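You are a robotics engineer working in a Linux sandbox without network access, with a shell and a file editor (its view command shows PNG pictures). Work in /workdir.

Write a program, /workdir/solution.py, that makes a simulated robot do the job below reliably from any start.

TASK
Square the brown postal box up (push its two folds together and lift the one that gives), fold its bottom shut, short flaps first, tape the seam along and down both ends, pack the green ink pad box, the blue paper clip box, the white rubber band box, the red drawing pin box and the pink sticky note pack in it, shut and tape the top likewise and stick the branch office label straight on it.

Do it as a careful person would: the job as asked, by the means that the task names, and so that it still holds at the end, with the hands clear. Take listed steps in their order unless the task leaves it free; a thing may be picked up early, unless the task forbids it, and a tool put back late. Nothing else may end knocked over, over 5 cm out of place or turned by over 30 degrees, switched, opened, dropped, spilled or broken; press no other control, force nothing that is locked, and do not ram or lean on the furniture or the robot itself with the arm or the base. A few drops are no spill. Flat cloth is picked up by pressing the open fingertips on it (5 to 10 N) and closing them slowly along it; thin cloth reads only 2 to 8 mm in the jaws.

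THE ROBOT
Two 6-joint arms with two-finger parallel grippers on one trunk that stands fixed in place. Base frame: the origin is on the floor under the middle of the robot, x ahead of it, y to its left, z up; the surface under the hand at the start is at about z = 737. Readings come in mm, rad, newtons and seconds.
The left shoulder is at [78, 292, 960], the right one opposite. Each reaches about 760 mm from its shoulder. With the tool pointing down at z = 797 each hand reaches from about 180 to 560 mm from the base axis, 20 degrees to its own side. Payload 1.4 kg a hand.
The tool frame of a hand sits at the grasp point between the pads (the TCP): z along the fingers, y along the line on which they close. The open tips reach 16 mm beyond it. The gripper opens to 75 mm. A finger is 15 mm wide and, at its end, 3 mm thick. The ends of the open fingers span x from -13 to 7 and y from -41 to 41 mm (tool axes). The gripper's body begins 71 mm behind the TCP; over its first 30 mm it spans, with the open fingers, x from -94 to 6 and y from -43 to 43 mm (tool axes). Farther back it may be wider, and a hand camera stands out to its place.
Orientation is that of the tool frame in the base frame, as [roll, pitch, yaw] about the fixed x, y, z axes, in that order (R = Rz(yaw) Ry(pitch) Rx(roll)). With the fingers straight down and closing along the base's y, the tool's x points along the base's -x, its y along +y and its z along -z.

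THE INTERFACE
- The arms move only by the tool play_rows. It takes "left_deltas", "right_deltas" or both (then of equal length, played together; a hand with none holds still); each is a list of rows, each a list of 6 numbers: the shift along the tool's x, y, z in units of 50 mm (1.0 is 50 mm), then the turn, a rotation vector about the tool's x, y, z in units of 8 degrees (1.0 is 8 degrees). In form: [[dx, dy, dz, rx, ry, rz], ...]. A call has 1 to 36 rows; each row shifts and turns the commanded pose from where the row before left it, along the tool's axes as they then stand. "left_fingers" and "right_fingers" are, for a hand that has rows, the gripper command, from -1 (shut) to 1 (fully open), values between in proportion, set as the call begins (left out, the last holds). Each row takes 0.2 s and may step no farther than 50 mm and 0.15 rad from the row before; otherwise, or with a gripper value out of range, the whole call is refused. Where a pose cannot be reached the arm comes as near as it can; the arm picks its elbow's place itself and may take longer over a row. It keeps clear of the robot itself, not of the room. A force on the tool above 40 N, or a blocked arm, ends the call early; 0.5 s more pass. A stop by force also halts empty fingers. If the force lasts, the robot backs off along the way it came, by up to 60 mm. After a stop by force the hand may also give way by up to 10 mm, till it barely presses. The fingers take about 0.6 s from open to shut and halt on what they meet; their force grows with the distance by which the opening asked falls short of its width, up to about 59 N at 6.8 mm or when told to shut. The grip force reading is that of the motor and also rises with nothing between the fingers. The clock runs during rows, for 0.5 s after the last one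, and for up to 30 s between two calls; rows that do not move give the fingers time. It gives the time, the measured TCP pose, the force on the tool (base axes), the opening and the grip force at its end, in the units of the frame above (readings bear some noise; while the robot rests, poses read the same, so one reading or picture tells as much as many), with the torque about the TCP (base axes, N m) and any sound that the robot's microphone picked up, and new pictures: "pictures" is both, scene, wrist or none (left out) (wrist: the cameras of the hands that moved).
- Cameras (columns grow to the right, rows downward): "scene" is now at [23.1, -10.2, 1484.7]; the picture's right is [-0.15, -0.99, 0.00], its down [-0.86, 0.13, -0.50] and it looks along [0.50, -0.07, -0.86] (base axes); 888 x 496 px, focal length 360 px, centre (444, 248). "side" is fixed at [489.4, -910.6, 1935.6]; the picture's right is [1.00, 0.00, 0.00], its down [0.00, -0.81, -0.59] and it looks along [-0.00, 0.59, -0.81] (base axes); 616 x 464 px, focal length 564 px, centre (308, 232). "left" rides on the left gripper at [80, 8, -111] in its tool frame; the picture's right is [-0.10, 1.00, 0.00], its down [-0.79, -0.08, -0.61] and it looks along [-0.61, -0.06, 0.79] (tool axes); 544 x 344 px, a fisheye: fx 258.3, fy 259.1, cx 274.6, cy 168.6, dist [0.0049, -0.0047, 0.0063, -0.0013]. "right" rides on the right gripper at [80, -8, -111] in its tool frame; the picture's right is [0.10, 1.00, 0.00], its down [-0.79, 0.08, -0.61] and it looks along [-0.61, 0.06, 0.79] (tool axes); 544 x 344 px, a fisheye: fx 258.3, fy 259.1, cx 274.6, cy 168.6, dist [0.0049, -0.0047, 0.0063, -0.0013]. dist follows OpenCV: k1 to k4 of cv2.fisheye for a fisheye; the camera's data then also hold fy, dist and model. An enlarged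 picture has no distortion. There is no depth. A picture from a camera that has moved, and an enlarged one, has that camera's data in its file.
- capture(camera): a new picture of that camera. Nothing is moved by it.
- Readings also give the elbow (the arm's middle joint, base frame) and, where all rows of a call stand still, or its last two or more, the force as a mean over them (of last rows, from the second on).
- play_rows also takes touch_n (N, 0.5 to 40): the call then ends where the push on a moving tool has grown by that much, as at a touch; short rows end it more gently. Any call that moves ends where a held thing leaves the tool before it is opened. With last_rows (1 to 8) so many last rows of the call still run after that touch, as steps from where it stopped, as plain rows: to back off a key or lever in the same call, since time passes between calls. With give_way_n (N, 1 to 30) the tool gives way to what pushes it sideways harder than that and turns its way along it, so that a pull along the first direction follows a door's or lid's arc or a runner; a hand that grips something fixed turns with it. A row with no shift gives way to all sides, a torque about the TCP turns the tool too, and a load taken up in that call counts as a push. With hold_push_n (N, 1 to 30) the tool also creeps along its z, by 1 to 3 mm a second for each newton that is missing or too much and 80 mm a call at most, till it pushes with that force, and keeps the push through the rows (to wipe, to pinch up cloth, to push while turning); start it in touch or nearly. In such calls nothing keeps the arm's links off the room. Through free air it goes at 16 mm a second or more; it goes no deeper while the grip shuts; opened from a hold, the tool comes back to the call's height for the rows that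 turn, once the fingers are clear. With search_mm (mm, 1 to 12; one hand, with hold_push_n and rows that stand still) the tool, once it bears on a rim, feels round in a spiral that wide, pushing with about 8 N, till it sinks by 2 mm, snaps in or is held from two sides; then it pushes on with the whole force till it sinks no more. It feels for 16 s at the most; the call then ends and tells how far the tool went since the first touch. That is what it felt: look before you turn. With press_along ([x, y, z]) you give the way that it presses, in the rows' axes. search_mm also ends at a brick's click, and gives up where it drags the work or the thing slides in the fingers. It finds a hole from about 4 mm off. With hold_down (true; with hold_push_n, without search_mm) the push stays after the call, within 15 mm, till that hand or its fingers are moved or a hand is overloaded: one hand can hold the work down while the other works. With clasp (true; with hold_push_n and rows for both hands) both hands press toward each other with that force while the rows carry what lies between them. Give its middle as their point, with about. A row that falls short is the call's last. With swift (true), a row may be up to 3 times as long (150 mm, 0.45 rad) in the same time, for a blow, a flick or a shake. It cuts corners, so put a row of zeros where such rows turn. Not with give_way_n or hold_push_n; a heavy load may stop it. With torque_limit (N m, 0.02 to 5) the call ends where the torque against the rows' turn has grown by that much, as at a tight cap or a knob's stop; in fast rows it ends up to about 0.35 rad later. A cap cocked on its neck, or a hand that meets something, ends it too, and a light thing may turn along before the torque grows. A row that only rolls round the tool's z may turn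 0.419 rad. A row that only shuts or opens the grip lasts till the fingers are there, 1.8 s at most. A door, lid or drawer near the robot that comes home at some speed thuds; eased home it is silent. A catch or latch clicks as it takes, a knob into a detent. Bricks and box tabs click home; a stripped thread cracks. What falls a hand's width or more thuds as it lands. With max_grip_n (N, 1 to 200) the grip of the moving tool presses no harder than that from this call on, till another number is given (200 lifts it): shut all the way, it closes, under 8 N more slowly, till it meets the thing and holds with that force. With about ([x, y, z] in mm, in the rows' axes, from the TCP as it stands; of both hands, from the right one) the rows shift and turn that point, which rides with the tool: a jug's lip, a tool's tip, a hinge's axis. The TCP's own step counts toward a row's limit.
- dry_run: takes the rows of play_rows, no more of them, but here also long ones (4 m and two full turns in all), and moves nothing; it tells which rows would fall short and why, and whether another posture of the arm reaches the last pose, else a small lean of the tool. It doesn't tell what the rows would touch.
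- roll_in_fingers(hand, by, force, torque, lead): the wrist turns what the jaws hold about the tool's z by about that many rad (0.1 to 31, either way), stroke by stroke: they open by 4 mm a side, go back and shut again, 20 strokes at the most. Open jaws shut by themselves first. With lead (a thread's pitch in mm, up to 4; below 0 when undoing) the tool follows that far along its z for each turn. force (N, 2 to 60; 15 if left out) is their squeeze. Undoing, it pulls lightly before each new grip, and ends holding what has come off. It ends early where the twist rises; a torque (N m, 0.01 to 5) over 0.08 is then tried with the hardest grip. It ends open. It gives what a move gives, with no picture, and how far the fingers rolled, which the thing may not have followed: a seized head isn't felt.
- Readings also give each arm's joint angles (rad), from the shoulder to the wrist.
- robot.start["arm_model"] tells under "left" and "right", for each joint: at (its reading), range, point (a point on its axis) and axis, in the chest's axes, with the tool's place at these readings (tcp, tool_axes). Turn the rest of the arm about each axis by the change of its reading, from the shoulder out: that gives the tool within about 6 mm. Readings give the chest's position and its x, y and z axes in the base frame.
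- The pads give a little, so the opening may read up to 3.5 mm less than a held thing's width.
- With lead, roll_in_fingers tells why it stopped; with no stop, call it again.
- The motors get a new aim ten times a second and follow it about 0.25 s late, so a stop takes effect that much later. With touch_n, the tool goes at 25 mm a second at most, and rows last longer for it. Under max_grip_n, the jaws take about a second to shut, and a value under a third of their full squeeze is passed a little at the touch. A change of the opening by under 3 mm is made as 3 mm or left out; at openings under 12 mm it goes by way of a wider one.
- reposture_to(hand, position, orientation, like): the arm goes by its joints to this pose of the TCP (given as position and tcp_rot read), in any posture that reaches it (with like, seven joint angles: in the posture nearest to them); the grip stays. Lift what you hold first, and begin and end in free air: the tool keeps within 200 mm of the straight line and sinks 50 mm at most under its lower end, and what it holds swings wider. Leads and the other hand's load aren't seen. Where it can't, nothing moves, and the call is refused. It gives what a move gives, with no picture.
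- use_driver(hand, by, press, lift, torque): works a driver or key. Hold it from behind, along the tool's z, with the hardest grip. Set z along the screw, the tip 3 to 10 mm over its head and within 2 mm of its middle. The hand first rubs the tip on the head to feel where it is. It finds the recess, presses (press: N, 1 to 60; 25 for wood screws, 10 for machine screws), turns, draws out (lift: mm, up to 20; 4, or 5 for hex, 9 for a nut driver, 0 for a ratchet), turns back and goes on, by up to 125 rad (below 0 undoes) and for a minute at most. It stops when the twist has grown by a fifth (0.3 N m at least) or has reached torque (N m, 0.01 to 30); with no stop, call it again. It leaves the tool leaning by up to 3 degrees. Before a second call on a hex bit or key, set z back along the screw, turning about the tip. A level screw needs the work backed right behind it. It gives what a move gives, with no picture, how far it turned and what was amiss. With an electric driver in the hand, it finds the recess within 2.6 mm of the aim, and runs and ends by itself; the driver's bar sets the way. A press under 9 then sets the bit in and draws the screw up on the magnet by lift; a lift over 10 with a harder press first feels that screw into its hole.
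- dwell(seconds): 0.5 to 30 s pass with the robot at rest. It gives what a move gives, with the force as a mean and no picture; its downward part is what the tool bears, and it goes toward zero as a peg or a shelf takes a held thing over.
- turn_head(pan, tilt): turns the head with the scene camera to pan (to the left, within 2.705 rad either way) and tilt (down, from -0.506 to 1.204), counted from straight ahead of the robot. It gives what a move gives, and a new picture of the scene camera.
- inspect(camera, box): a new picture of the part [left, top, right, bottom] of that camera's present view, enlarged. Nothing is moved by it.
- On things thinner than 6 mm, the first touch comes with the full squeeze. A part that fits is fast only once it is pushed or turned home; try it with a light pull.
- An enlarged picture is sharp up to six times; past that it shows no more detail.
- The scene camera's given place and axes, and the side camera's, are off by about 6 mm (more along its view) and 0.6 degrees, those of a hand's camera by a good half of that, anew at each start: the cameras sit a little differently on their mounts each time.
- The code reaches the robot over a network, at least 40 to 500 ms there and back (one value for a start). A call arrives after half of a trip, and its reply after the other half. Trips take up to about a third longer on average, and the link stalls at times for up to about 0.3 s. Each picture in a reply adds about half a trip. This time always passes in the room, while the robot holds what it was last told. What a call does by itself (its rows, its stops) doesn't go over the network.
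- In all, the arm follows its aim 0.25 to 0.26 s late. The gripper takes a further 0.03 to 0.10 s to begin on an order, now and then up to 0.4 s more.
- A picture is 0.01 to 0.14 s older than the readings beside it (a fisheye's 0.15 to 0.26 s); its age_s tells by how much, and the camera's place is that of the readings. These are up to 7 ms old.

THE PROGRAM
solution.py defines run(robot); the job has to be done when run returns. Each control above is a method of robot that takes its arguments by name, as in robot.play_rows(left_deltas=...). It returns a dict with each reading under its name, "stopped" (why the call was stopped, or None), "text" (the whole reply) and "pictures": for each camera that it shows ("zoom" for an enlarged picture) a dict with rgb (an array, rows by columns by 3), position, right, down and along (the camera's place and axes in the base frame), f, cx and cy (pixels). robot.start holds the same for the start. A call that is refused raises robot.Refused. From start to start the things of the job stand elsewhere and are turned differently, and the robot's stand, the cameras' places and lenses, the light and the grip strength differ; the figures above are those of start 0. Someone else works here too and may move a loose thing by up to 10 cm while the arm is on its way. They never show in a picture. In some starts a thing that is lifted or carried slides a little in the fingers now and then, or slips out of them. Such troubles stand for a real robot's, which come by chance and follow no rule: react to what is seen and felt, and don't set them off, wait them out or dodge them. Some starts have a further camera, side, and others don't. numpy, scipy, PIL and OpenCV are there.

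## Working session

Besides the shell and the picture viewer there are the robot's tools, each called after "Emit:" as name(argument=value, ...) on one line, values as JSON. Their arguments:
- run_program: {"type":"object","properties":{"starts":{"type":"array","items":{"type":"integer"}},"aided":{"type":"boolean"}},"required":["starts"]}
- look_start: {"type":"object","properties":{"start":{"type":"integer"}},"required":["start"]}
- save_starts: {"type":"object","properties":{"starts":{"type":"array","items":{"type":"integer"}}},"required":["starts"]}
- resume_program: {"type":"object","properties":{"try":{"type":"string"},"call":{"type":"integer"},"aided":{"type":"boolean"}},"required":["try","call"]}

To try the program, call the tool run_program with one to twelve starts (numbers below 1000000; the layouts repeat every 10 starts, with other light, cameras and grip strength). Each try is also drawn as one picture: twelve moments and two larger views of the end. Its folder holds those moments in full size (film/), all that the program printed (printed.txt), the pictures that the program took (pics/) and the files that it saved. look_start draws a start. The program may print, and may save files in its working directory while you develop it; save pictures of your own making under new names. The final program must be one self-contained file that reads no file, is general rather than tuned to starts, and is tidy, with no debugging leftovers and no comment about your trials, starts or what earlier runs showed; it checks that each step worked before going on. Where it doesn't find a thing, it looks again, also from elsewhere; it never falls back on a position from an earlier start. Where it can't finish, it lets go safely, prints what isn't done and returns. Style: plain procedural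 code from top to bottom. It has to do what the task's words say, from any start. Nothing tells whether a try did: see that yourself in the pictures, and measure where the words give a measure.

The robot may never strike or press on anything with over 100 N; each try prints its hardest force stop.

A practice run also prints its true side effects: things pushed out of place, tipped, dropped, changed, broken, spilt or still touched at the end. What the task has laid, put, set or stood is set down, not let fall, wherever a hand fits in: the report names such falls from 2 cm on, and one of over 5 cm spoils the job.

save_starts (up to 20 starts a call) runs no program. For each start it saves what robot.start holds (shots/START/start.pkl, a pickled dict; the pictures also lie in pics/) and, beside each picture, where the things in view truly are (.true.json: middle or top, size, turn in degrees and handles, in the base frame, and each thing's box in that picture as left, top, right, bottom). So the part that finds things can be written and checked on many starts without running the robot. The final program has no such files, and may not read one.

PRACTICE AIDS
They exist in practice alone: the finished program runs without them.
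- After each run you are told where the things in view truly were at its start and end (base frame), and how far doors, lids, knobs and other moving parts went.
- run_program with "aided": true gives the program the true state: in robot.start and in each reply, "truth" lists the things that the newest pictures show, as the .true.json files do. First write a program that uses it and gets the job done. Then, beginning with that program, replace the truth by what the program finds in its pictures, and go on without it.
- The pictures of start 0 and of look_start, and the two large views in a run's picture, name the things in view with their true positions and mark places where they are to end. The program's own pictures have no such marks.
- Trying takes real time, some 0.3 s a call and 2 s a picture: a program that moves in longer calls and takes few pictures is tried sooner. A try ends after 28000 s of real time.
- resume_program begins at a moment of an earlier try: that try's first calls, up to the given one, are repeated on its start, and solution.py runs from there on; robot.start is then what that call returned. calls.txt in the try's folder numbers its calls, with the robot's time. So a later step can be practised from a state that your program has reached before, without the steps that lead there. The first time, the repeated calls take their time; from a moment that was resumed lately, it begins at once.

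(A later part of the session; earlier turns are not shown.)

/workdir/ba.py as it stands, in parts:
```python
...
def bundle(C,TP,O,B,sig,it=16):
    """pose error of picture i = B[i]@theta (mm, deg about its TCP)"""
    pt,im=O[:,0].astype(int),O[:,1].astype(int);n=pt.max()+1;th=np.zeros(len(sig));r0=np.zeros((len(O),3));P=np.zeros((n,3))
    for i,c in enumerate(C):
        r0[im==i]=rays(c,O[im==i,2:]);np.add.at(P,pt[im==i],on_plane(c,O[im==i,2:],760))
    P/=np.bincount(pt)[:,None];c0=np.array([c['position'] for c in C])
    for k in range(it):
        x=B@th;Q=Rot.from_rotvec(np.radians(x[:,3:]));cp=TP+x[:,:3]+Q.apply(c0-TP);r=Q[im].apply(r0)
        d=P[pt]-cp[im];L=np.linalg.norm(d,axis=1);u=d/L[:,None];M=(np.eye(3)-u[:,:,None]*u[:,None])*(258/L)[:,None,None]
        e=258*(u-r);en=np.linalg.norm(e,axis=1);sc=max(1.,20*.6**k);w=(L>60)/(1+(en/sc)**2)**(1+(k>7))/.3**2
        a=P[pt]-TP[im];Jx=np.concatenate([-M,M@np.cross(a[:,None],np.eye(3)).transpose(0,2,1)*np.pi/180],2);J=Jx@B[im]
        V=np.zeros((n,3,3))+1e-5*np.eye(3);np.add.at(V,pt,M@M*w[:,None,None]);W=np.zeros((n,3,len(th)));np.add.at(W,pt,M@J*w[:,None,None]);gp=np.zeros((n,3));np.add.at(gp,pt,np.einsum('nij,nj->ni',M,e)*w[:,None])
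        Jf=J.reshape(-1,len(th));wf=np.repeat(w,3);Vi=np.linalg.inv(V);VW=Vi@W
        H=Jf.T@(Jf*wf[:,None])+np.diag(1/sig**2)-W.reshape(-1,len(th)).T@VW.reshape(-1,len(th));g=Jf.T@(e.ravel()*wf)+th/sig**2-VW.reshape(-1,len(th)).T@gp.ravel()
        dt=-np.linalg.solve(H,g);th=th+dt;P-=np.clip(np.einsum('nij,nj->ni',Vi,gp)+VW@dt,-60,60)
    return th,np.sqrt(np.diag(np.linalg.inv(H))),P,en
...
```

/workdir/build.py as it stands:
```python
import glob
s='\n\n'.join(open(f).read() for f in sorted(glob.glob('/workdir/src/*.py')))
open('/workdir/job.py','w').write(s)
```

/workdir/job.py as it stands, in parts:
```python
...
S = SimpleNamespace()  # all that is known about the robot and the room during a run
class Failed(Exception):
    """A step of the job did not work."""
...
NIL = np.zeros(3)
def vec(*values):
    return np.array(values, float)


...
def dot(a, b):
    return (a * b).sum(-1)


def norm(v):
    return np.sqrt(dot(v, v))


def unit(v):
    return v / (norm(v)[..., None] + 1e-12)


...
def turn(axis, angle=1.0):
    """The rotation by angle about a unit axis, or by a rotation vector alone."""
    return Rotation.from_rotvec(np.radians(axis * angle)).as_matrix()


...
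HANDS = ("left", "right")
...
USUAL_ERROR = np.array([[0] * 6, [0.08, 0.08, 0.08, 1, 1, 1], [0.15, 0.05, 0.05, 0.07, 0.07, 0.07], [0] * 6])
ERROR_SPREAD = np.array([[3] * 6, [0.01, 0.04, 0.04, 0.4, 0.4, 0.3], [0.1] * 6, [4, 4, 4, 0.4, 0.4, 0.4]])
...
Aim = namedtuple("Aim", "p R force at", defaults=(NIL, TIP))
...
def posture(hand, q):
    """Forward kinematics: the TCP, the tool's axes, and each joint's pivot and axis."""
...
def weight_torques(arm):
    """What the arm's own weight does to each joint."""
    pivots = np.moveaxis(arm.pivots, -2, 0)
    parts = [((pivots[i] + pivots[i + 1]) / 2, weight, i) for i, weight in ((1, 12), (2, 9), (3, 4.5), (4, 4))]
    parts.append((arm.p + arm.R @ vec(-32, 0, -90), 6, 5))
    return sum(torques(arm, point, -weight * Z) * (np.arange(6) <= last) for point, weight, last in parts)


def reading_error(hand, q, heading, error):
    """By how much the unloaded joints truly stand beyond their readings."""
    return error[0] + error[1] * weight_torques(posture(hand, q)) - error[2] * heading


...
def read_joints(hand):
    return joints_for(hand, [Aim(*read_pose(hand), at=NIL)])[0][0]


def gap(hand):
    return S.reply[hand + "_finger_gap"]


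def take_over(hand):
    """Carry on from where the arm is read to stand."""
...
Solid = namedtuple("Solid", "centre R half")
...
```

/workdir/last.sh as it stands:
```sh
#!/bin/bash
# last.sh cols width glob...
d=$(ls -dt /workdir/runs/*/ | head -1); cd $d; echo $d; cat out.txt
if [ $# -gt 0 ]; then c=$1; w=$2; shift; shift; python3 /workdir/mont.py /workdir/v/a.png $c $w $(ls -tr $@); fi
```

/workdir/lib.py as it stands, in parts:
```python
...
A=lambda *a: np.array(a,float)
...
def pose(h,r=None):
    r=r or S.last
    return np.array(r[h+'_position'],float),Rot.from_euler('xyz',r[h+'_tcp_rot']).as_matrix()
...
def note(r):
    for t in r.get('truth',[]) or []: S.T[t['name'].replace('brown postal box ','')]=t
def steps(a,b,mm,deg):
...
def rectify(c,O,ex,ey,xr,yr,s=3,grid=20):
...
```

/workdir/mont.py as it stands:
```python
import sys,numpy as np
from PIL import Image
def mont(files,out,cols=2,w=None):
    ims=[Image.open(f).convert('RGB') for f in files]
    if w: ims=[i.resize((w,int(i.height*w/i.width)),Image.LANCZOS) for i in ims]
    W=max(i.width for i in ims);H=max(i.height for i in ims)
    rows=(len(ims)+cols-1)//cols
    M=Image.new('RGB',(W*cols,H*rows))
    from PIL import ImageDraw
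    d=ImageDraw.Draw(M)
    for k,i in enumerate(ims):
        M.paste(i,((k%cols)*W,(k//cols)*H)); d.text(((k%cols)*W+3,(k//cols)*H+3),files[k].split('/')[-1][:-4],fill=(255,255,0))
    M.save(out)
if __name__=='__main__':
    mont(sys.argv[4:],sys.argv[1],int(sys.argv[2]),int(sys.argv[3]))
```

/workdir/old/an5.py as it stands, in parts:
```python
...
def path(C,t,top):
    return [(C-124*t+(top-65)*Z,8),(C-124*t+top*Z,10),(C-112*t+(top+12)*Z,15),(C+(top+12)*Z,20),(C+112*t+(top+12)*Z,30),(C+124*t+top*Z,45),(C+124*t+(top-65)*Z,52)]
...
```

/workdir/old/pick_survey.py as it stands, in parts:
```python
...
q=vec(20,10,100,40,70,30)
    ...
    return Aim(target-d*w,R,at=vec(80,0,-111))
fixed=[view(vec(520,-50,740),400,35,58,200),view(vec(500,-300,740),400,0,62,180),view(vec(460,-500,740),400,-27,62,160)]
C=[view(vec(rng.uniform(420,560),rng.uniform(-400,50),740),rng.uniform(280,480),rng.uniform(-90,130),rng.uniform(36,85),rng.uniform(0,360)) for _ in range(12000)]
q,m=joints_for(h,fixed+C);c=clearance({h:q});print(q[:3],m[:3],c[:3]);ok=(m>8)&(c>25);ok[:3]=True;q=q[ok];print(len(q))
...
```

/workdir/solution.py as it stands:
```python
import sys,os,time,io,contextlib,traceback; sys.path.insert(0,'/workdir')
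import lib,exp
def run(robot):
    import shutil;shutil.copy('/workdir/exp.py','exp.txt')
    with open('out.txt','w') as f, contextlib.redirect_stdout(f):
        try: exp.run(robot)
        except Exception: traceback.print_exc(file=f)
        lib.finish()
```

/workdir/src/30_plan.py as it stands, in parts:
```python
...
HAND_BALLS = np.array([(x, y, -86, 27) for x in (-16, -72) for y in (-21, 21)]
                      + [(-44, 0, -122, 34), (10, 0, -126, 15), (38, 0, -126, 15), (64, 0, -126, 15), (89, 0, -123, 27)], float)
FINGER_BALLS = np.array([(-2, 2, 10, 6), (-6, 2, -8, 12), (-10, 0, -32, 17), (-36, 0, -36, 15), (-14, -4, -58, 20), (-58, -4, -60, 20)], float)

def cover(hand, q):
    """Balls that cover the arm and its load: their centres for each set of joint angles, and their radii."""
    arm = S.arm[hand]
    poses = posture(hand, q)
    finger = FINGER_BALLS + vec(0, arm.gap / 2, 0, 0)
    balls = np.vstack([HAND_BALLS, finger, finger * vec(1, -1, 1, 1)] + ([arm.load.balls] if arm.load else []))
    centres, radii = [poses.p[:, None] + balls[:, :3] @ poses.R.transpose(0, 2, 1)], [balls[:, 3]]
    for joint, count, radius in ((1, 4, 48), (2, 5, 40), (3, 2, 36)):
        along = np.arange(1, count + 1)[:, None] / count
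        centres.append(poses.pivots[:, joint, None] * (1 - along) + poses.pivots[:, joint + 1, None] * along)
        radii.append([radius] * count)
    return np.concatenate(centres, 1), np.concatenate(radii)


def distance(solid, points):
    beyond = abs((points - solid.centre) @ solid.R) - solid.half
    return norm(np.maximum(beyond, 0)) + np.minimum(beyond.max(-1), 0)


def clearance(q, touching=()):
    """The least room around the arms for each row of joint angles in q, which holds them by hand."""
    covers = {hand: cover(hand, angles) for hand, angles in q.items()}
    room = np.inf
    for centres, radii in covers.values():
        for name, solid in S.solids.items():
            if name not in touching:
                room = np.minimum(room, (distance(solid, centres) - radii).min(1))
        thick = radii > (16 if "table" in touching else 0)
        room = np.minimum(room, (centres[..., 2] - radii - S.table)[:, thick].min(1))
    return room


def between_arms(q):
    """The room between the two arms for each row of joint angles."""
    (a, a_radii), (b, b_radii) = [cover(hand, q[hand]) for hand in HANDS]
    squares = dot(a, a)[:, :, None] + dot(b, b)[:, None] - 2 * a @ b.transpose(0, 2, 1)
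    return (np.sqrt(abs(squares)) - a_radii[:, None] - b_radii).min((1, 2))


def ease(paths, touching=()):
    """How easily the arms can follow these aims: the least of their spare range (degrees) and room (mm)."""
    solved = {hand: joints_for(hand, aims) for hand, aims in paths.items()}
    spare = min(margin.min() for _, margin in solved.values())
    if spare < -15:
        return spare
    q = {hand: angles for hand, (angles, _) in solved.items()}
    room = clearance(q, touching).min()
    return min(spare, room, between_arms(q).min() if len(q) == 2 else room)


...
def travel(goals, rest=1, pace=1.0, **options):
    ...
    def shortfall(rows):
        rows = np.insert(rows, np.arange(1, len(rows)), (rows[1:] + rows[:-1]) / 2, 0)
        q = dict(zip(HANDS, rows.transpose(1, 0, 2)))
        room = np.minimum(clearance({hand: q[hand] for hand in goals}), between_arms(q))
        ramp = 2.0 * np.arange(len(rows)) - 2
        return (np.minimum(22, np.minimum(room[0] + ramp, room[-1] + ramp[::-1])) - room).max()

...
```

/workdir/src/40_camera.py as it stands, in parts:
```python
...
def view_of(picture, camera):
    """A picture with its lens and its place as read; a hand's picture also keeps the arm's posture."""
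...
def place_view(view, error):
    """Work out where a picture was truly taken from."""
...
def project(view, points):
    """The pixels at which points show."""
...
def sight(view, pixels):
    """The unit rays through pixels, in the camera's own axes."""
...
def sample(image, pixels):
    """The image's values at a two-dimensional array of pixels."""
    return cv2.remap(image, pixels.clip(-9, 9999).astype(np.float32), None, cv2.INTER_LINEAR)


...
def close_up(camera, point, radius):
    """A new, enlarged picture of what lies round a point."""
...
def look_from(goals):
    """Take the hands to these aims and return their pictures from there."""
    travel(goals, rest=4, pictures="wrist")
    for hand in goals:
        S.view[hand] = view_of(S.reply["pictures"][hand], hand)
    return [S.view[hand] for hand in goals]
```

```bash
cd /workdir; cat > src/45_survey.py <<'E'
# ---------------------------------------------------------------- calibrating the arms and cameras

# Joint angles from which either hand sees the table, varied enough to tell the errors of all joints apart.
SURVEY = [(21, 33, 61, 76, 81, 3), (32, 36, 77, 79, 123, 56), (19, 24, 93, 63, 113, 104), (10, -9, 155, -12, 58, 87),
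          (-27, -34, 158, 12, 72, 99), (-70, 16, 144, 69, 34, 9), (-57, 47, 76, 79, 36, 105), (-24, 21, 76, 75, 93, -4),
          (27, 29, 92, 45, 66, -60), (14, 19, 88, 62, 61, -100), (60, 2, 153, 8, 150, -103), (0, 19, 78, 75, 90, 0)]
WORK_AREA = vec(480, 0, 750)


def from_above(view, centre, half_x, half_y):
    """The picture laid out on the level plane through centre, one pixel a mm, and the place of each pixel."""
    points = centre + np.arange(-half_x, half_x)[:, None, None] * X + np.arange(-half_y, half_y)[:, None] * Y
    return sample(view.rgb, project(view, points)), points


def landmarks(view):
    """Distinct spots on the table: their rough places, their pixels and their descriptors."""
    image, points = from_above(view, WORK_AREA + 60 * X, 360, 660)
    grey = cv2.cvtColor(image, cv2.COLOR_RGB2GRAY)
    sift = cv2.SIFT_create(1500, contrastThreshold=0.012)
    spots = sift.detect(grey, cv2.erode((grey > 0).astype(np.uint8), np.ones((9, 9))))
    spots = list({spot.pt: spot for spot in spots}.values())
    for spot in spots:
        spot.angle = 0
    spots, descriptors = sift.compute(grey, spots)
    places = points[0, 0] + np.array([(spot.pt[1], spot.pt[0], 0) for spot in spots]).reshape(-1, 3)
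    return places, project(view, places), descriptors


def matches(a, b):
    """Index pairs of the landmarks that two pictures share."""
    if min(len(a[0]), len(b[0])) < 12:
        return []
    unlike = dot(a[2], a[2])[:, None] + dot(b[2], b[2]) - 2 * a[2] @ b[2].T
    unlike[dot(a[0], a[0])[:, None] + dot(b[0], b[0]) - 2 * a[0] @ b[0].T > 130**2] = 1e9
    nearest, two = unlike.argmin(1), np.partition(unlike, 1, axis=1)
    mine = np.flatnonzero((two[:, 0] < np.minimum(0.6 * two[:, 1], 200**2)) & (unlike.argmin(0)[nearest] == np.arange(len(nearest))))
    if len(mine) < 12:
        return []
    agree = cv2.findFundamentalMat(a[0][mine, :2], b[0][nearest[mine], :2], cv2.FM_RANSAC, 1.5, 0.999)[1]
    if agree is None or agree.sum() < 12:
        return []
    return [(i, nearest[i]) for i in mine[agree[:, 0] > 0]]


def tracks(views):
    """Spots seen in three pictures or more; for each sighting the spot's number, the view's, the pixel and a rough place."""
    found = [landmarks(view) for view in views]
    groups = {}
    for a, b in itertools.combinations(range(len(views)), 2):
        for i, j in matches(found[a], found[b]):
            joined = groups.get((a, i), frozenset([(a, i)])) | groups.get((b, j), frozenset([(b, j)]))
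            if len({view for view, _ in joined}) == len(joined):
                groups.update(dict.fromkeys(joined, joined))
    long = [group for group in set(groups.values()) if len(group) >= 3]
    if len(long) < 40:
        raise Failed("too little of the table was seen to calibrate the arms")
    sightings = [(spot, view, found[view][1][i], found[view][0][i]) for spot, group in enumerate(long) for view, i in group]
    return [np.array(column) for column in zip(*sightings)]


def view_slopes(view):
    """How a view's place (mm) and bearing (degrees) change with each of its errors."""
    if view.camera not in HANDS:
        return np.eye(6, 24, 18)
    tool = view.tool
    joints = np.hstack([np.radians(np.cross(tool.axes, view.p - tool.pivots)), tool.axes]).T
    return np.hstack([joints, joints * weight_torques(tool), -joints * view.heading, np.kron(np.eye(2), tool.R)])


def calibrate(views):
    """Bundle adjustment: find the errors with which all pictures agree. Returns the spots that were seen."""
    spot, index, pixels, places = tracks(views)
    owner = [(HANDS + ("scene",)).index(view.camera) for view in views]
    usual = np.array([USUAL_ERROR, USUAL_ERROR, 0 * USUAL_ERROR])
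    stiffness = 1 / np.array([ERROR_SPREAD, ERROR_SPREAD, 2 * ERROR_SPREAD]).ravel() ** 2
    errors = usual.copy()
    rays = np.array([sight(views[i], pixel) for i, pixel in zip(index, pixels)])

    def per_spot(values):
        return np.add.reduceat(values, np.flatnonzero(np.diff(spot, prepend=-1)))

    points = per_spot(places) / np.bincount(spot)[:, None]
    for step in range(18):
        slopes = np.zeros((len(views), 6, 3, 24))
        for i, view in enumerate(views):
            place_view(view, errors[owner[i]])
            slopes[i, :, owner[i]] = view_slopes(view)
        offset = points[spot] - np.array([view.p for view in views])[index]
        seen = np.einsum("nij,nj->ni", np.array([view.R for view in views])[index], rays)
        miss = unit(offset) - seen
        trust = (norm(offset) > 60) / (1 + (norm(miss) / max(0.004, 0.08 * 0.6**step)) ** 2) ** (1 + (step > 7))
        weight = (trust / 0.002**2)[:, None, None]
        by_point = (np.eye(3) - unit(offset)[:, :, None] * unit(offset)[:, None]) / norm(offset)[:, None, None]
        by_view = np.concatenate([-by_point, np.radians(np.cross(np.eye(3), seen[:, None]))], 2)
        by_error = by_view @ slopes.reshape(len(views), 6, -1)[index]
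        loose = np.linalg.inv(per_spot(weight * by_point @ by_point) + 1e-5 * np.eye(3))
        tie = per_spot(weight * by_point @ by_error)
        pull = per_spot(weight * by_point @ miss[..., None])
        weighted, follow = (weight * by_error).reshape(-1, errors.size), (loose @ tie).reshape(-1, errors.size)
        normal = weighted.T @ by_error.reshape(-1, errors.size) - follow.T @ tie.reshape(-1, errors.size) + np.diag(stiffness)
        change = -np.linalg.solve(normal, weighted.T @ miss.ravel() - follow.T @ pull.ravel() + stiffness * (errors - usual).ravel())
        errors += change.reshape(errors.shape)
        points -= np.clip((loose @ pull)[..., 0] + (follow @ change).reshape(-1, 3), -60, 60)
    if np.median(norm(miss)) > 0.004:
        raise Failed("the pictures do not agree, so the arms are not calibrated")
    S.arm["left"].error, S.arm["right"].error, S.scene_error = errors
    for hand in HANDS:
        arm = S.arm[hand]
        arm.q = read_joints(hand) + reading_error(hand, read_joints(hand), arm.heading, arm.error)
        arm.aim = Aim(posture(hand, arm.q).p, posture(hand, arm.q).R, at=NIL)
    S.fit = SimpleNamespace(miss=norm(miss), index=index)  # DEV
    return points[(per_spot(trust) > 0.6 * np.bincount(spot)) & (np.trace(loose, axis1=1, axis2=2) < 16)]
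E
cat > src/90_main.py <<'E'
# ---------------------------------------------------------------- the job

def begin(robot):
    S.robot, S.reply, S.scene_error = robot, robot.start, 0 * USUAL_ERROR
    S.arm = {hand: SimpleNamespace(error=USUAL_ERROR, load=None, gap=gap(hand)) for hand in HANDS}
    for hand in HANDS:
        take_over(hand)
    S.view = {camera: view_of(robot.start["pictures"][camera], camera) for camera in HANDS + ("scene",)}
    S.table = 825  # until the table has been seen, keep well above it and short of its far half
    S.solids = {"platform": Solid(vec(-32, 0, 595), np.eye(3), vec(200, 390, 200)),
                "mast": Solid(vec(0, 0, 1100), np.eye(3), vec(50, 50, 400)),
                "card": Solid(vec(750, 0, 870), np.eye(3), vec(200, 450, 150))}


def survey():
    views = []
    for angles in SURVEY:
        poses = {hand: posture(hand, vec(*angles)) for hand in HANDS}
        views += look_from({hand: Aim(pose.p, pose.R, at=NIL) for hand, pose in poses.items()})
        if angles[0] < -60:
            views += [close_up("scene", WORK_AREA + side * Y, 300) for side in (-250, 250)]
    S.views = views  # DEV
    S.points = calibrate(views)


STEPS = [("looking round", survey)]
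E
cat > wrapper.py <<'E'
import sys,os; sys.path.insert(0,'/workdir'); sys.dont_write_bytecode=True
os.environ.setdefault('OMP_NUM_THREADS','1')
import dev
def run(robot): dev.run(robot)
E
cp wrapper.py solution.py
cat > dev.py <<'E'
"""dev harness: runs job.STEPS with truth logging, state pickles (auto resume) and hooks from exp.py"""
import sys,os,glob,pickle,contextlib,traceback,shutil,time,copy
import job
from job import *
from PIL import Image
np.set_printoptions(precision=1,suppress=True,linewidth=220)
D=SimpleNamespace(n=0,T={},k=0,heard=[],t=0)
class Proxy:
    def __init__(s,r): s.r=r;s.start=r.start;s.Refused=r.Refused
    def __getattr__(s,name):
        def f(**k):
            r=getattr(s.r,name)(**k);D.n+=1;note(r)
            if r.get('stopped'): print(D.n,'STOPPED',r['stopped'])
            odd=[l for l in r['text'].split('\n') if 'reach' in l or 'short' in l or 'clear' in l]
            if odd: print(D.n,'TEXT',odd)
            if r.get('heard'): D.heard.append((D.n,r['heard']))
            return r
        return f
def note(r):
    D.t=r.get('time_s',D.t)
    for t in r.get('truth',[]) or []: D.T[t['name'].replace('brown postal box ','')]=dict(t,n=D.n)
def save(i):
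    pickle.dump((vars(D),{k:v for k,v in vars(S).items() if k!='robot'},i),open(f'state_{i:02d}_{D.n}_t{D.t}.pkl','wb'))
def main(robot):
    import exp
    P=Proxy(robot);first=0;t=robot.start.get('time_s',1)
    if t>0:
        fs=[f for f in glob.glob('/workdir/runs/*/state_*_t*.pkl') if abs(float(f.split('_t')[-1][:-4])-t)<.06]
        for f in sorted(fs,key=os.path.getmtime)[::-1]:
            d,s,first=pickle.load(open(f,'rb'))
            if 'left_position' not in robot.start or norm(vec(*s['reply']['left_position'])-robot.start['left_position'])<3: break
        vars(D).update(d);vars(S).update(s);S.robot=P;print('resumed',f)
    else: note(robot.start);job.begin(P)
    steps=exp.setup(list(job.STEPS))
    for i,(name,fn,*a) in enumerate(steps):
        if i<first: continue
        if i>first: save(i)
        print(f'== {i} {name} call {D.n} t {D.t}');fn(*a)
    save(len(steps));print('== end call',D.n,'t',D.t)
def run(robot):
    shutil.copy('/workdir/exp.py','exp.txt');shutil.copy('/workdir/job.py','job.txt')
    with open('out.txt','w',buffering=1) as f, contextlib.redirect_stdout(f):
        try: main(robot)
        except Exception: print(D.n,D.t,''.join(traceback.format_exc().splitlines(True)[7:])[-900:])
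        if D.heard: print('heard',[(n,str(h)[:40]) for n,h in D.heard][-12:])
E
cat > exp.py <<'E'
from dev import *
def setup(steps): return steps
E
python3 build.py
```

```text
(no output)
```

Emit:
run_program(starts=[0], aided=true)

```text
start 0: the program ran to its end; ended at 23 s after 9 calls; force stops 0; side effects: none; picture: runs/037_start0/film.png
truly, at the start (base frame, mm): green ink pad box middle [494.0, 313.0, 755.0], turned -99.0 degrees; brown postal box inside top [389.0, 20.0, 815.0], turned -99.0 degrees; blue paper clip box middle [385.0, 330.0, 757.0], turned -99.0 degrees; white rubber band box middle [547.0, 213.0, 759.0], turned -99.0 degrees; red drawing pin box middle [367.0, 242.0, 758.0], turned -99.0 degrees; pink sticky note pack middle [454.0, 228.0, 760.0], turned -99.0 degrees; branch office label middle [359.0, -502.0, 812.0], turned -75.0 degrees; brown postal box back bottom flap middle [323.0, -121.0, 747.0], turned to 0.0 degrees (shut 90.0, open 0.0); brown postal box front bottom flap middle [345.0, 27.0, 738.0], turned to 0.0 degrees (shut 90.0, open 0.0); brown postal box left bottom flap middle [355.0, 61.0, 745.0], turned to 0.0 degrees (shut 90.0, open 0.0); brown postal box back wall middle [405.0, -134.0, 747.0], turned to 178.0 degrees (shut 90.0, open 0.0); brown postal box left wall middle [434.0, 49.0, 745.0], turned to 2.0 degrees (shut 90.0, open 0.0); brown postal box back top flap middle [488.0, -147.0, 747.0], turned to 0.0 degrees (shut 90.0, open 0.0); brown postal box front top flap middle [511.0, 1.0, 738.0], turned to 0.0 degrees (shut 90.0, open 0.0); brown postal box left top flap middle [513.0, 37.0, 745.0], turned to 0.0 degrees (shut 90.0, open 0.0); goods board middle [465.0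, 272.0, 740.0], turned -99.0 degrees
truly, at the end (base frame, mm): brown postal box middle [428.0, 14.0, 738.0], turned -99.0 degrees; green ink pad box middle [494.0, 313.0, 755.0], turned -99.0 degrees; brown postal box inside top [389.0, 20.0, 815.0], turned -99.0 degrees; blue paper clip box middle [385.0, 330.0, 757.0], turned -99.0 degrees; white rubber band box middle [547.0, 213.0, 759.0], turned -99.0 degrees; red drawing pin box middle [367.0, 242.0, 758.0], turned -99.0 degrees; pink sticky note pack middle [454.0, 228.0, 760.0], turned -99.0 degrees; branch office label middle [359.0, -502.0, 812.0], turned -75.0 degrees; red tape gun middle [357.0, -327.0, 765.0], turned -9.0 degrees; label feeder middle [384.0, -496.0, 774.0], turned -75.0 degrees; goods board middle [465.0, 272.0, 740.0], turned -99.0 degrees; brown postal box right bottom flap middle [321.0, -157.0, 741.0], turned to -0.0 degrees (shut 90.0, open 0.0); brown postal box right wall middle [400.0, -169.0, 741.0], turned to 2.0 degrees (shut 90.0, open 0.0); brown postal box back bottom flap middle [323.0, -121.0, 747.0], turned to 0.0 degrees (shut 90.0, open 0.0); brown postal box back wall middle [405.0, -134.0, 747.0], turned to 178.0 degrees (shut 90.0, open 0.0); brown postal box right top flap middle [479.0, -181.0, 741.0], turned to -0.0 degrees (shut 90.0, open 0.0)
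truly, parts that move: brown postal box back bottom flap turns from 90 (shut) to 0 (open) degrees: 0 at the start, 0 to 0 on the way, 0 at the end; brown postal box front bottom flap turns from 90 (shut) to 0 (open) degrees: 0 at the start, 0 to 0 on the way, 0 at the end; brown postal box left bottom flap turns from 90 (shut) to 0 (open) degrees: 0 at the start, 0 to 0 on the way, 0 at the end; brown postal box back wall turns from 90 (shut) to 0 (open) degrees: 178 at the start, 178 to 178 on the way, 178 at the end; brown postal box left wall turns from 90 (shut) to 0 (open) degrees: 2 at the start, 2 to 2 on the way, 2 at the end; brown postal box back top flap turns from 90 (shut) to 0 (open) degrees: 0 at the start, 0 to 0 on the way, 0 at the end; brown postal box front top flap turns from 90 (shut) to 0 (open) degrees: 0 at the start, 0 to 0 on the way, 0 at the end; brown postal box left top flap turns from 90 (shut) to 0 (open) degrees: 0 at the start, 0 to 0 on the way, 0 at the end
```

```bash
cd /workdir; ./last.sh
```

```text
/workdir/runs/037_start0/
== 0 looking round call 0 t 0.0
6 TEXT ["left hand out of reach, approached as far as the arm can: row 7 (row 7: the arm would meet the robot's body; short by 9.0 mm and 0.07 rad)", "right hand out of reach, approached as far as the arm can: row 7 (row 7: the arm would meet the robot's body; short by 10.0 mm and 0.07 rad)"]
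9 STOPPED stopped in row 5 (left hand): the arm was blocked (forearm on something outside); the commanded pose is now the measured one
9 22.4   File "/workdir/job.py", line 658, in survey
    views += look_from({hand: Aim(pose.p, pose.R, at=NIL) for hand, pose in poses.items()})
             ~~~~~~~~~^^^^^^^^^^^^^^^^^^^^^^^^^^^^^^^^^^^^^^^^^^^^^^^^^^^^^^^^^^^^^^^^^^^^^
  File "/workdir/job.py", line 519, in look_from
    travel(goals, rest=4, pictures="wrist")
    ~~~~~~^^^^^^^^^^^^^^^^^^^^^^^^^^^^^^^^^
  File "/workdir/job.py", line 422, in travel
    play(paths, **options)
    ~~~~^^^^^^^^^^^^^^^^^^
  File "/workdir/job.py", line 266, in play
    raise Failed("the move was stopped: " + str(S.reply["stopped"]))
job.Failed: the move was stopped: stopped in row 5 (left hand): the arm was blocked (forearm on something outside); the commanded pose is now the measured one
```

```bash
cd /workdir; wc -l src/*; ls runs/037_start0/film; python3 mont.py v/a.png 4 400 shots/{0,1,2,3,4,5,6,7,8,9}/pics/000_side.png runs/037_start0/film/{08,11}*
```

```text
   80 src/00_basics.py
   92 src/10_arm.py
  123 src/20_motion.py
  121 src/30_plan.py
   98 src/40_camera.py
  113 src/45_survey.py
   26 src/90_main.py
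  653 total
00_0s.png
01_0s.png
02_6s.png
03_6s.png
04_6s.png
05_15s.png
06_15s.png
07_20s.png
08_20s.png
09_20s.png
10_23s.png
11_23s.png
```

View /workdir/v/a.png

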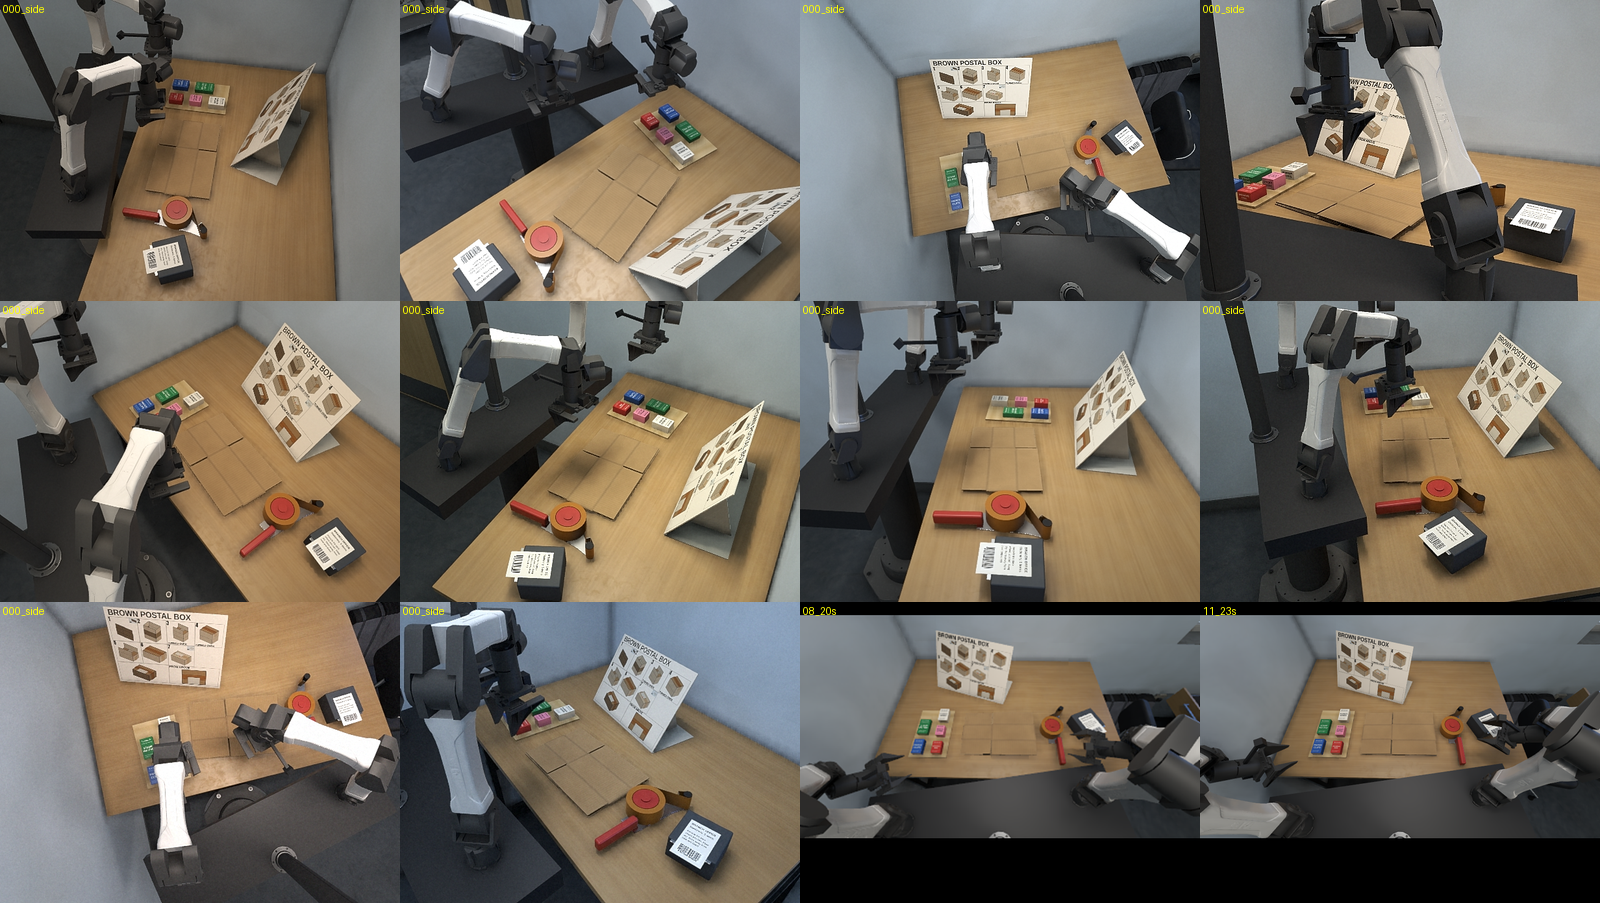

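```bash
cd /workdir; python3 - <<'E'
s=open('src/30_plan.py').read()
a=s.index('def cover');b=s.index('def ease')
s=s[:a]+'''def cover(hand, q):
    """Balls that cover the arm, from its foot out to its load: their centres for each row of q, and their radii."""
    arm = S.arm[hand]
    poses = posture(hand, q)
    line = poses.pivots - 190 * Z * (np.arange(6) == 0)[:, None]
    centres, radii = [], []
    for joint, (count, radius) in enumerate(((3, 52), (4, 48), (5, 40), (2, 36))):
        along = np.arange(1, count + 1)[:, None] / count
        centres.append(line[:, joint, None] * (1 - along) + line[:, joint + 1, None] * along)
        radii += [radius] * count
    finger = FINGER_BALLS + vec(0, arm.gap / 2, 0, 0)
    balls = np.vstack([HAND_BALLS, finger, finger * vec(1, -1, 1, 1)] + ([arm.load.balls] if arm.load else []))
    centres.append(poses.p[:, None] + balls[:, :3] @ poses.R.transpose(0, 2, 1))
    return np.concatenate(centres, 1), np.r_[radii, balls[:, 3]]


def distance(solid, points):
    beyond = abs((points - solid.centre) @ solid.R) - solid.half
    return norm(np.maximum(beyond, 0)) + np.minimum(beyond.max(-1), 0)


def between(a, a_radii, b, b_radii):
    """The room between two sets of balls, row by row."""
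    squares = dot(a, a)[:, :, None] + dot(b, b)[:, None] - 2 * a @ b.transpose(0, 2, 1)
    return (np.sqrt(abs(squares)) - a_radii[:, None] - b_radii).min((1, 2))


def clearance(q, touching=(), moving=HANDS):
    """The least room around the moving arms for each row of joint angles in q, which holds them by hand."""
    covers = {hand: cover(hand, angles) for hand, angles in q.items()}
    room = [between(*covers["left"], *covers["right"])] if len(q) == 2 else []
    for centres, radii in [covers[hand] for hand in q if hand in moving]:
        room.append(between(centres[:, :10], radii[:10], centres[:, 14:], radii[14:]))
        centres, radii = centres[:, 4:], radii[4:]
        room += [(distance(solid, centres) - radii).min(1) for name, solid in S.solids.items() if name not in touching]
        room.append((centres[..., 2] - radii - S.table)[:, radii > (14 if "table" in touching else 0)].min(1))
    return np.min(np.broadcast_arrays(*room), 0)


'''+s[b:]
s=s.replace('''    q = {hand: angles for hand, (angles, _) in solved.items()}
    room = clearance(q, touching).min()
    return min(spare, room, between_arms(q).min() if len(q) == 2 else room)
''','''    return min(spare, clearance({hand: q for hand, (q, _) in solved.items()}, touching).min())
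''')
s=s.replace('''        q = dict(zip(HANDS, rows.transpose(1, 0, 2)))
        room = np.minimum(clearance({hand: q[hand] for hand in goals}), between_arms(q))
''','''        room = clearance(dict(zip(HANDS, rows.transpose(1, 0, 2))), moving=goals)
''')
open('src/30_plan.py','w').write(s)
s=open('old/pick_survey.py').read()
s=s.replace(" 'mast':"," 'wall':Solid(vec(500,-660,1000),turn(Z,10),vec(700,200,600)),'mast':").replace("view(vec(460,-500,740),400,-27,62,160)","view(vec(460,-470,740),400,-38,58,150)")
open('old/pick_survey.py','w').write(s)
E
python3 build.py; python3 old/pick_survey.py | tail -19 | head -6
cat > old/walls.py <<'E'
import sys;sys.path.insert(0,'/workdir')
from lib import *
import cv2
o=[]
for s,cam in ((0,'scene'),(11,'scene'),(2,'side'),(13,'scene'),(4,'side'),(5,'side'),(6,'side'),(7,'side'),(8,'side'),(19,'scene')):
    c=pickle.load(open(f'shots/{s}/start.pkl','rb'))['pictures'][cam]
    o.append(rectify(c,A(0,0,740),X,Y,(100,1200),(-800,1000),.28,200))
Image.fromarray(np.vstack([np.hstack(o[:5]),np.hstack(o[5:])])).save('v/a.png')
E
python3 old/walls.py
```

```text
[[ 21.4  32.6  60.6  75.6  81.2   3.1]
 [  0.   19.1  78.   74.9  90.    0. ]
 [-15.   12.9  87.8  69.3  97.7  13.9]] [12.4 13.1 18.7] [40.2 55.3 10. ]
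1165
1.35039568334034 30.388394392040755
[[21, 33, 61, 76, 81, 3], [0, 19, 78, 75, 90, 0], [-15, 13, 88, 69, 98, 14], [-22, -17, 136, 30, 62, 87], [7, -28, 121, 60, 94, -53], [-6, 9, 109, 52, 84, 94], [18, 9, 89, 79, 111, 32], [-14, 6, 112, 52, 81, 43], [43, -29, 146, 41, 135, -45], [-16, 17, 108, 55, 52, 58], [15, 13, 91, 65, 101, -84], [-24, -21, 127, 54, 68, 86], [28, 14, 107, 55, 125, -65]]
```

View /workdir/v/a.png

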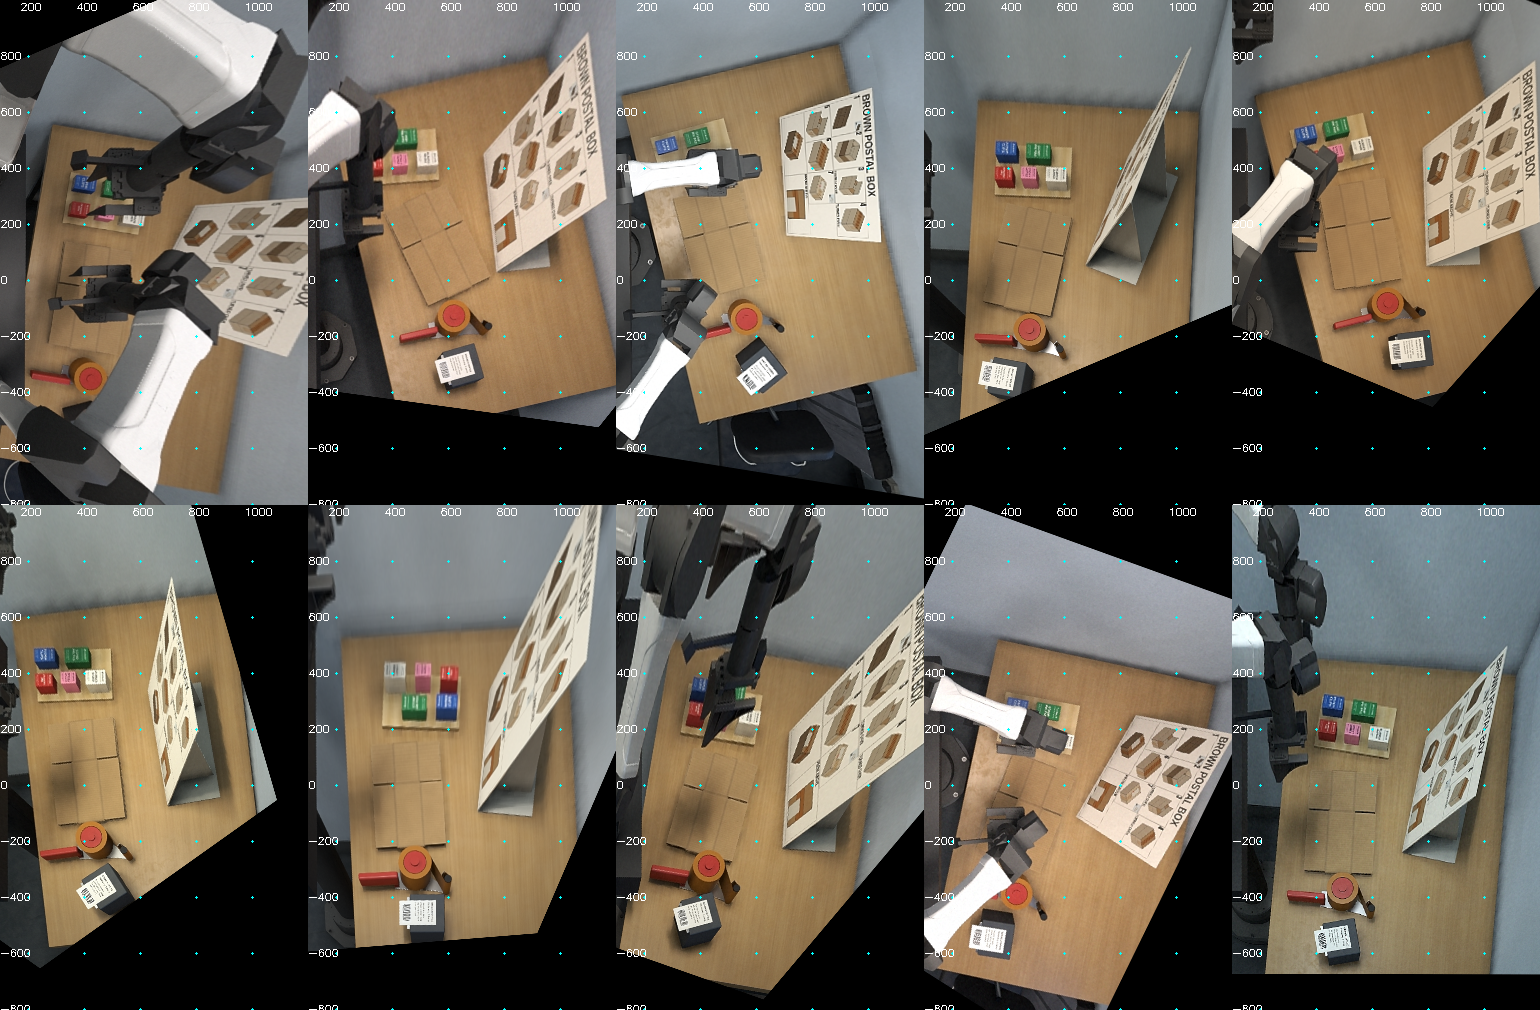

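```bash
cd /workdir
sed -i 's/view(vec(500,-300,740),400,0,62,180)/view(vec(500,-300,740),400,0,62,150)/' old/pick_survey.py; python3 old/pick_survey.py | tail -18 | head -5
```

```text
 [-12.   16.   84.5  70.9  77.2  19.5]
 [-15.   12.9  87.8  69.3  97.7  13.9]] [12.4 17.1 18.7] [40.2 48.8 10. ]
1165
0.821584615034454 20.156987442878545
[[21, 33, 61, 76, 81, 3], [32, 36, 77, 79, 123, 56], [6, 29, 80, 71, 109, 94], [7, 13, 131, 0, 61, 103], [-24, 14, 135, 17, 26, 83], [-55, -15, 149, 59, 30, 99], [12, -58, 156, 35, 83, 91], [-12, 16, 85, 71, 77, 19], [-15, 13, 88, 69, 98, 14], [27, 29, 92, 45, 66, -60], [15, 0, 131, 13, 63, -103], [45, 20, 127, 43, 142, -88], [60, 2, 153, 8, 150, -103]]
```

```bash
cd /workdir; python3 - <<'E'
import re
s=open('src/45_survey.py').read()
a=s.index('SURVEY = ');b=s.index('WORK_AREA')
s=s[:a]+'''SURVEY = [(21, 33, 61, 76, 81, 3), (32, 36, 77, 79, 123, 56), (6, 29, 80, 71, 109, 94), (7, 13, 131, 0, 61, 103),
          (-24, 14, 135, 17, 26, 83), (12, -48, 150, 32, 83, 80), (-10, 13, 88, 69, 98, 14), (27, 29, 92, 45, 66, -60),
          (15, 0, 131, 13, 63, -103), (60, 2, 153, 8, 150, -103), (45, 20, 127, 43, 142, -80), (5, 16, 85, 71, 88, -30)]
'''+s[b:]
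open('src/45_survey.py','w').write(s)
s=open('src/90_main.py').read()
s=s.replace("if angles[0] < -60:","if angles[1] < 0:  # with the arms drawn back, the scene camera sees most")
open('src/90_main.py','w').write(s)
E
python3 build.py; cat > outs.sh <<'E'
#!/bin/bash
# outs.sh [tail n]: out.txt of all starts of the newest run
n=$(ls /workdir/runs | tail -1 | cut -d_ -f1); for d in /workdir/runs/${n}_*; do echo "## $(basename $d)"; tail -${1:-200} $d/out.txt; done
E
chmod +x outs.sh
```

```text
(no output)
```

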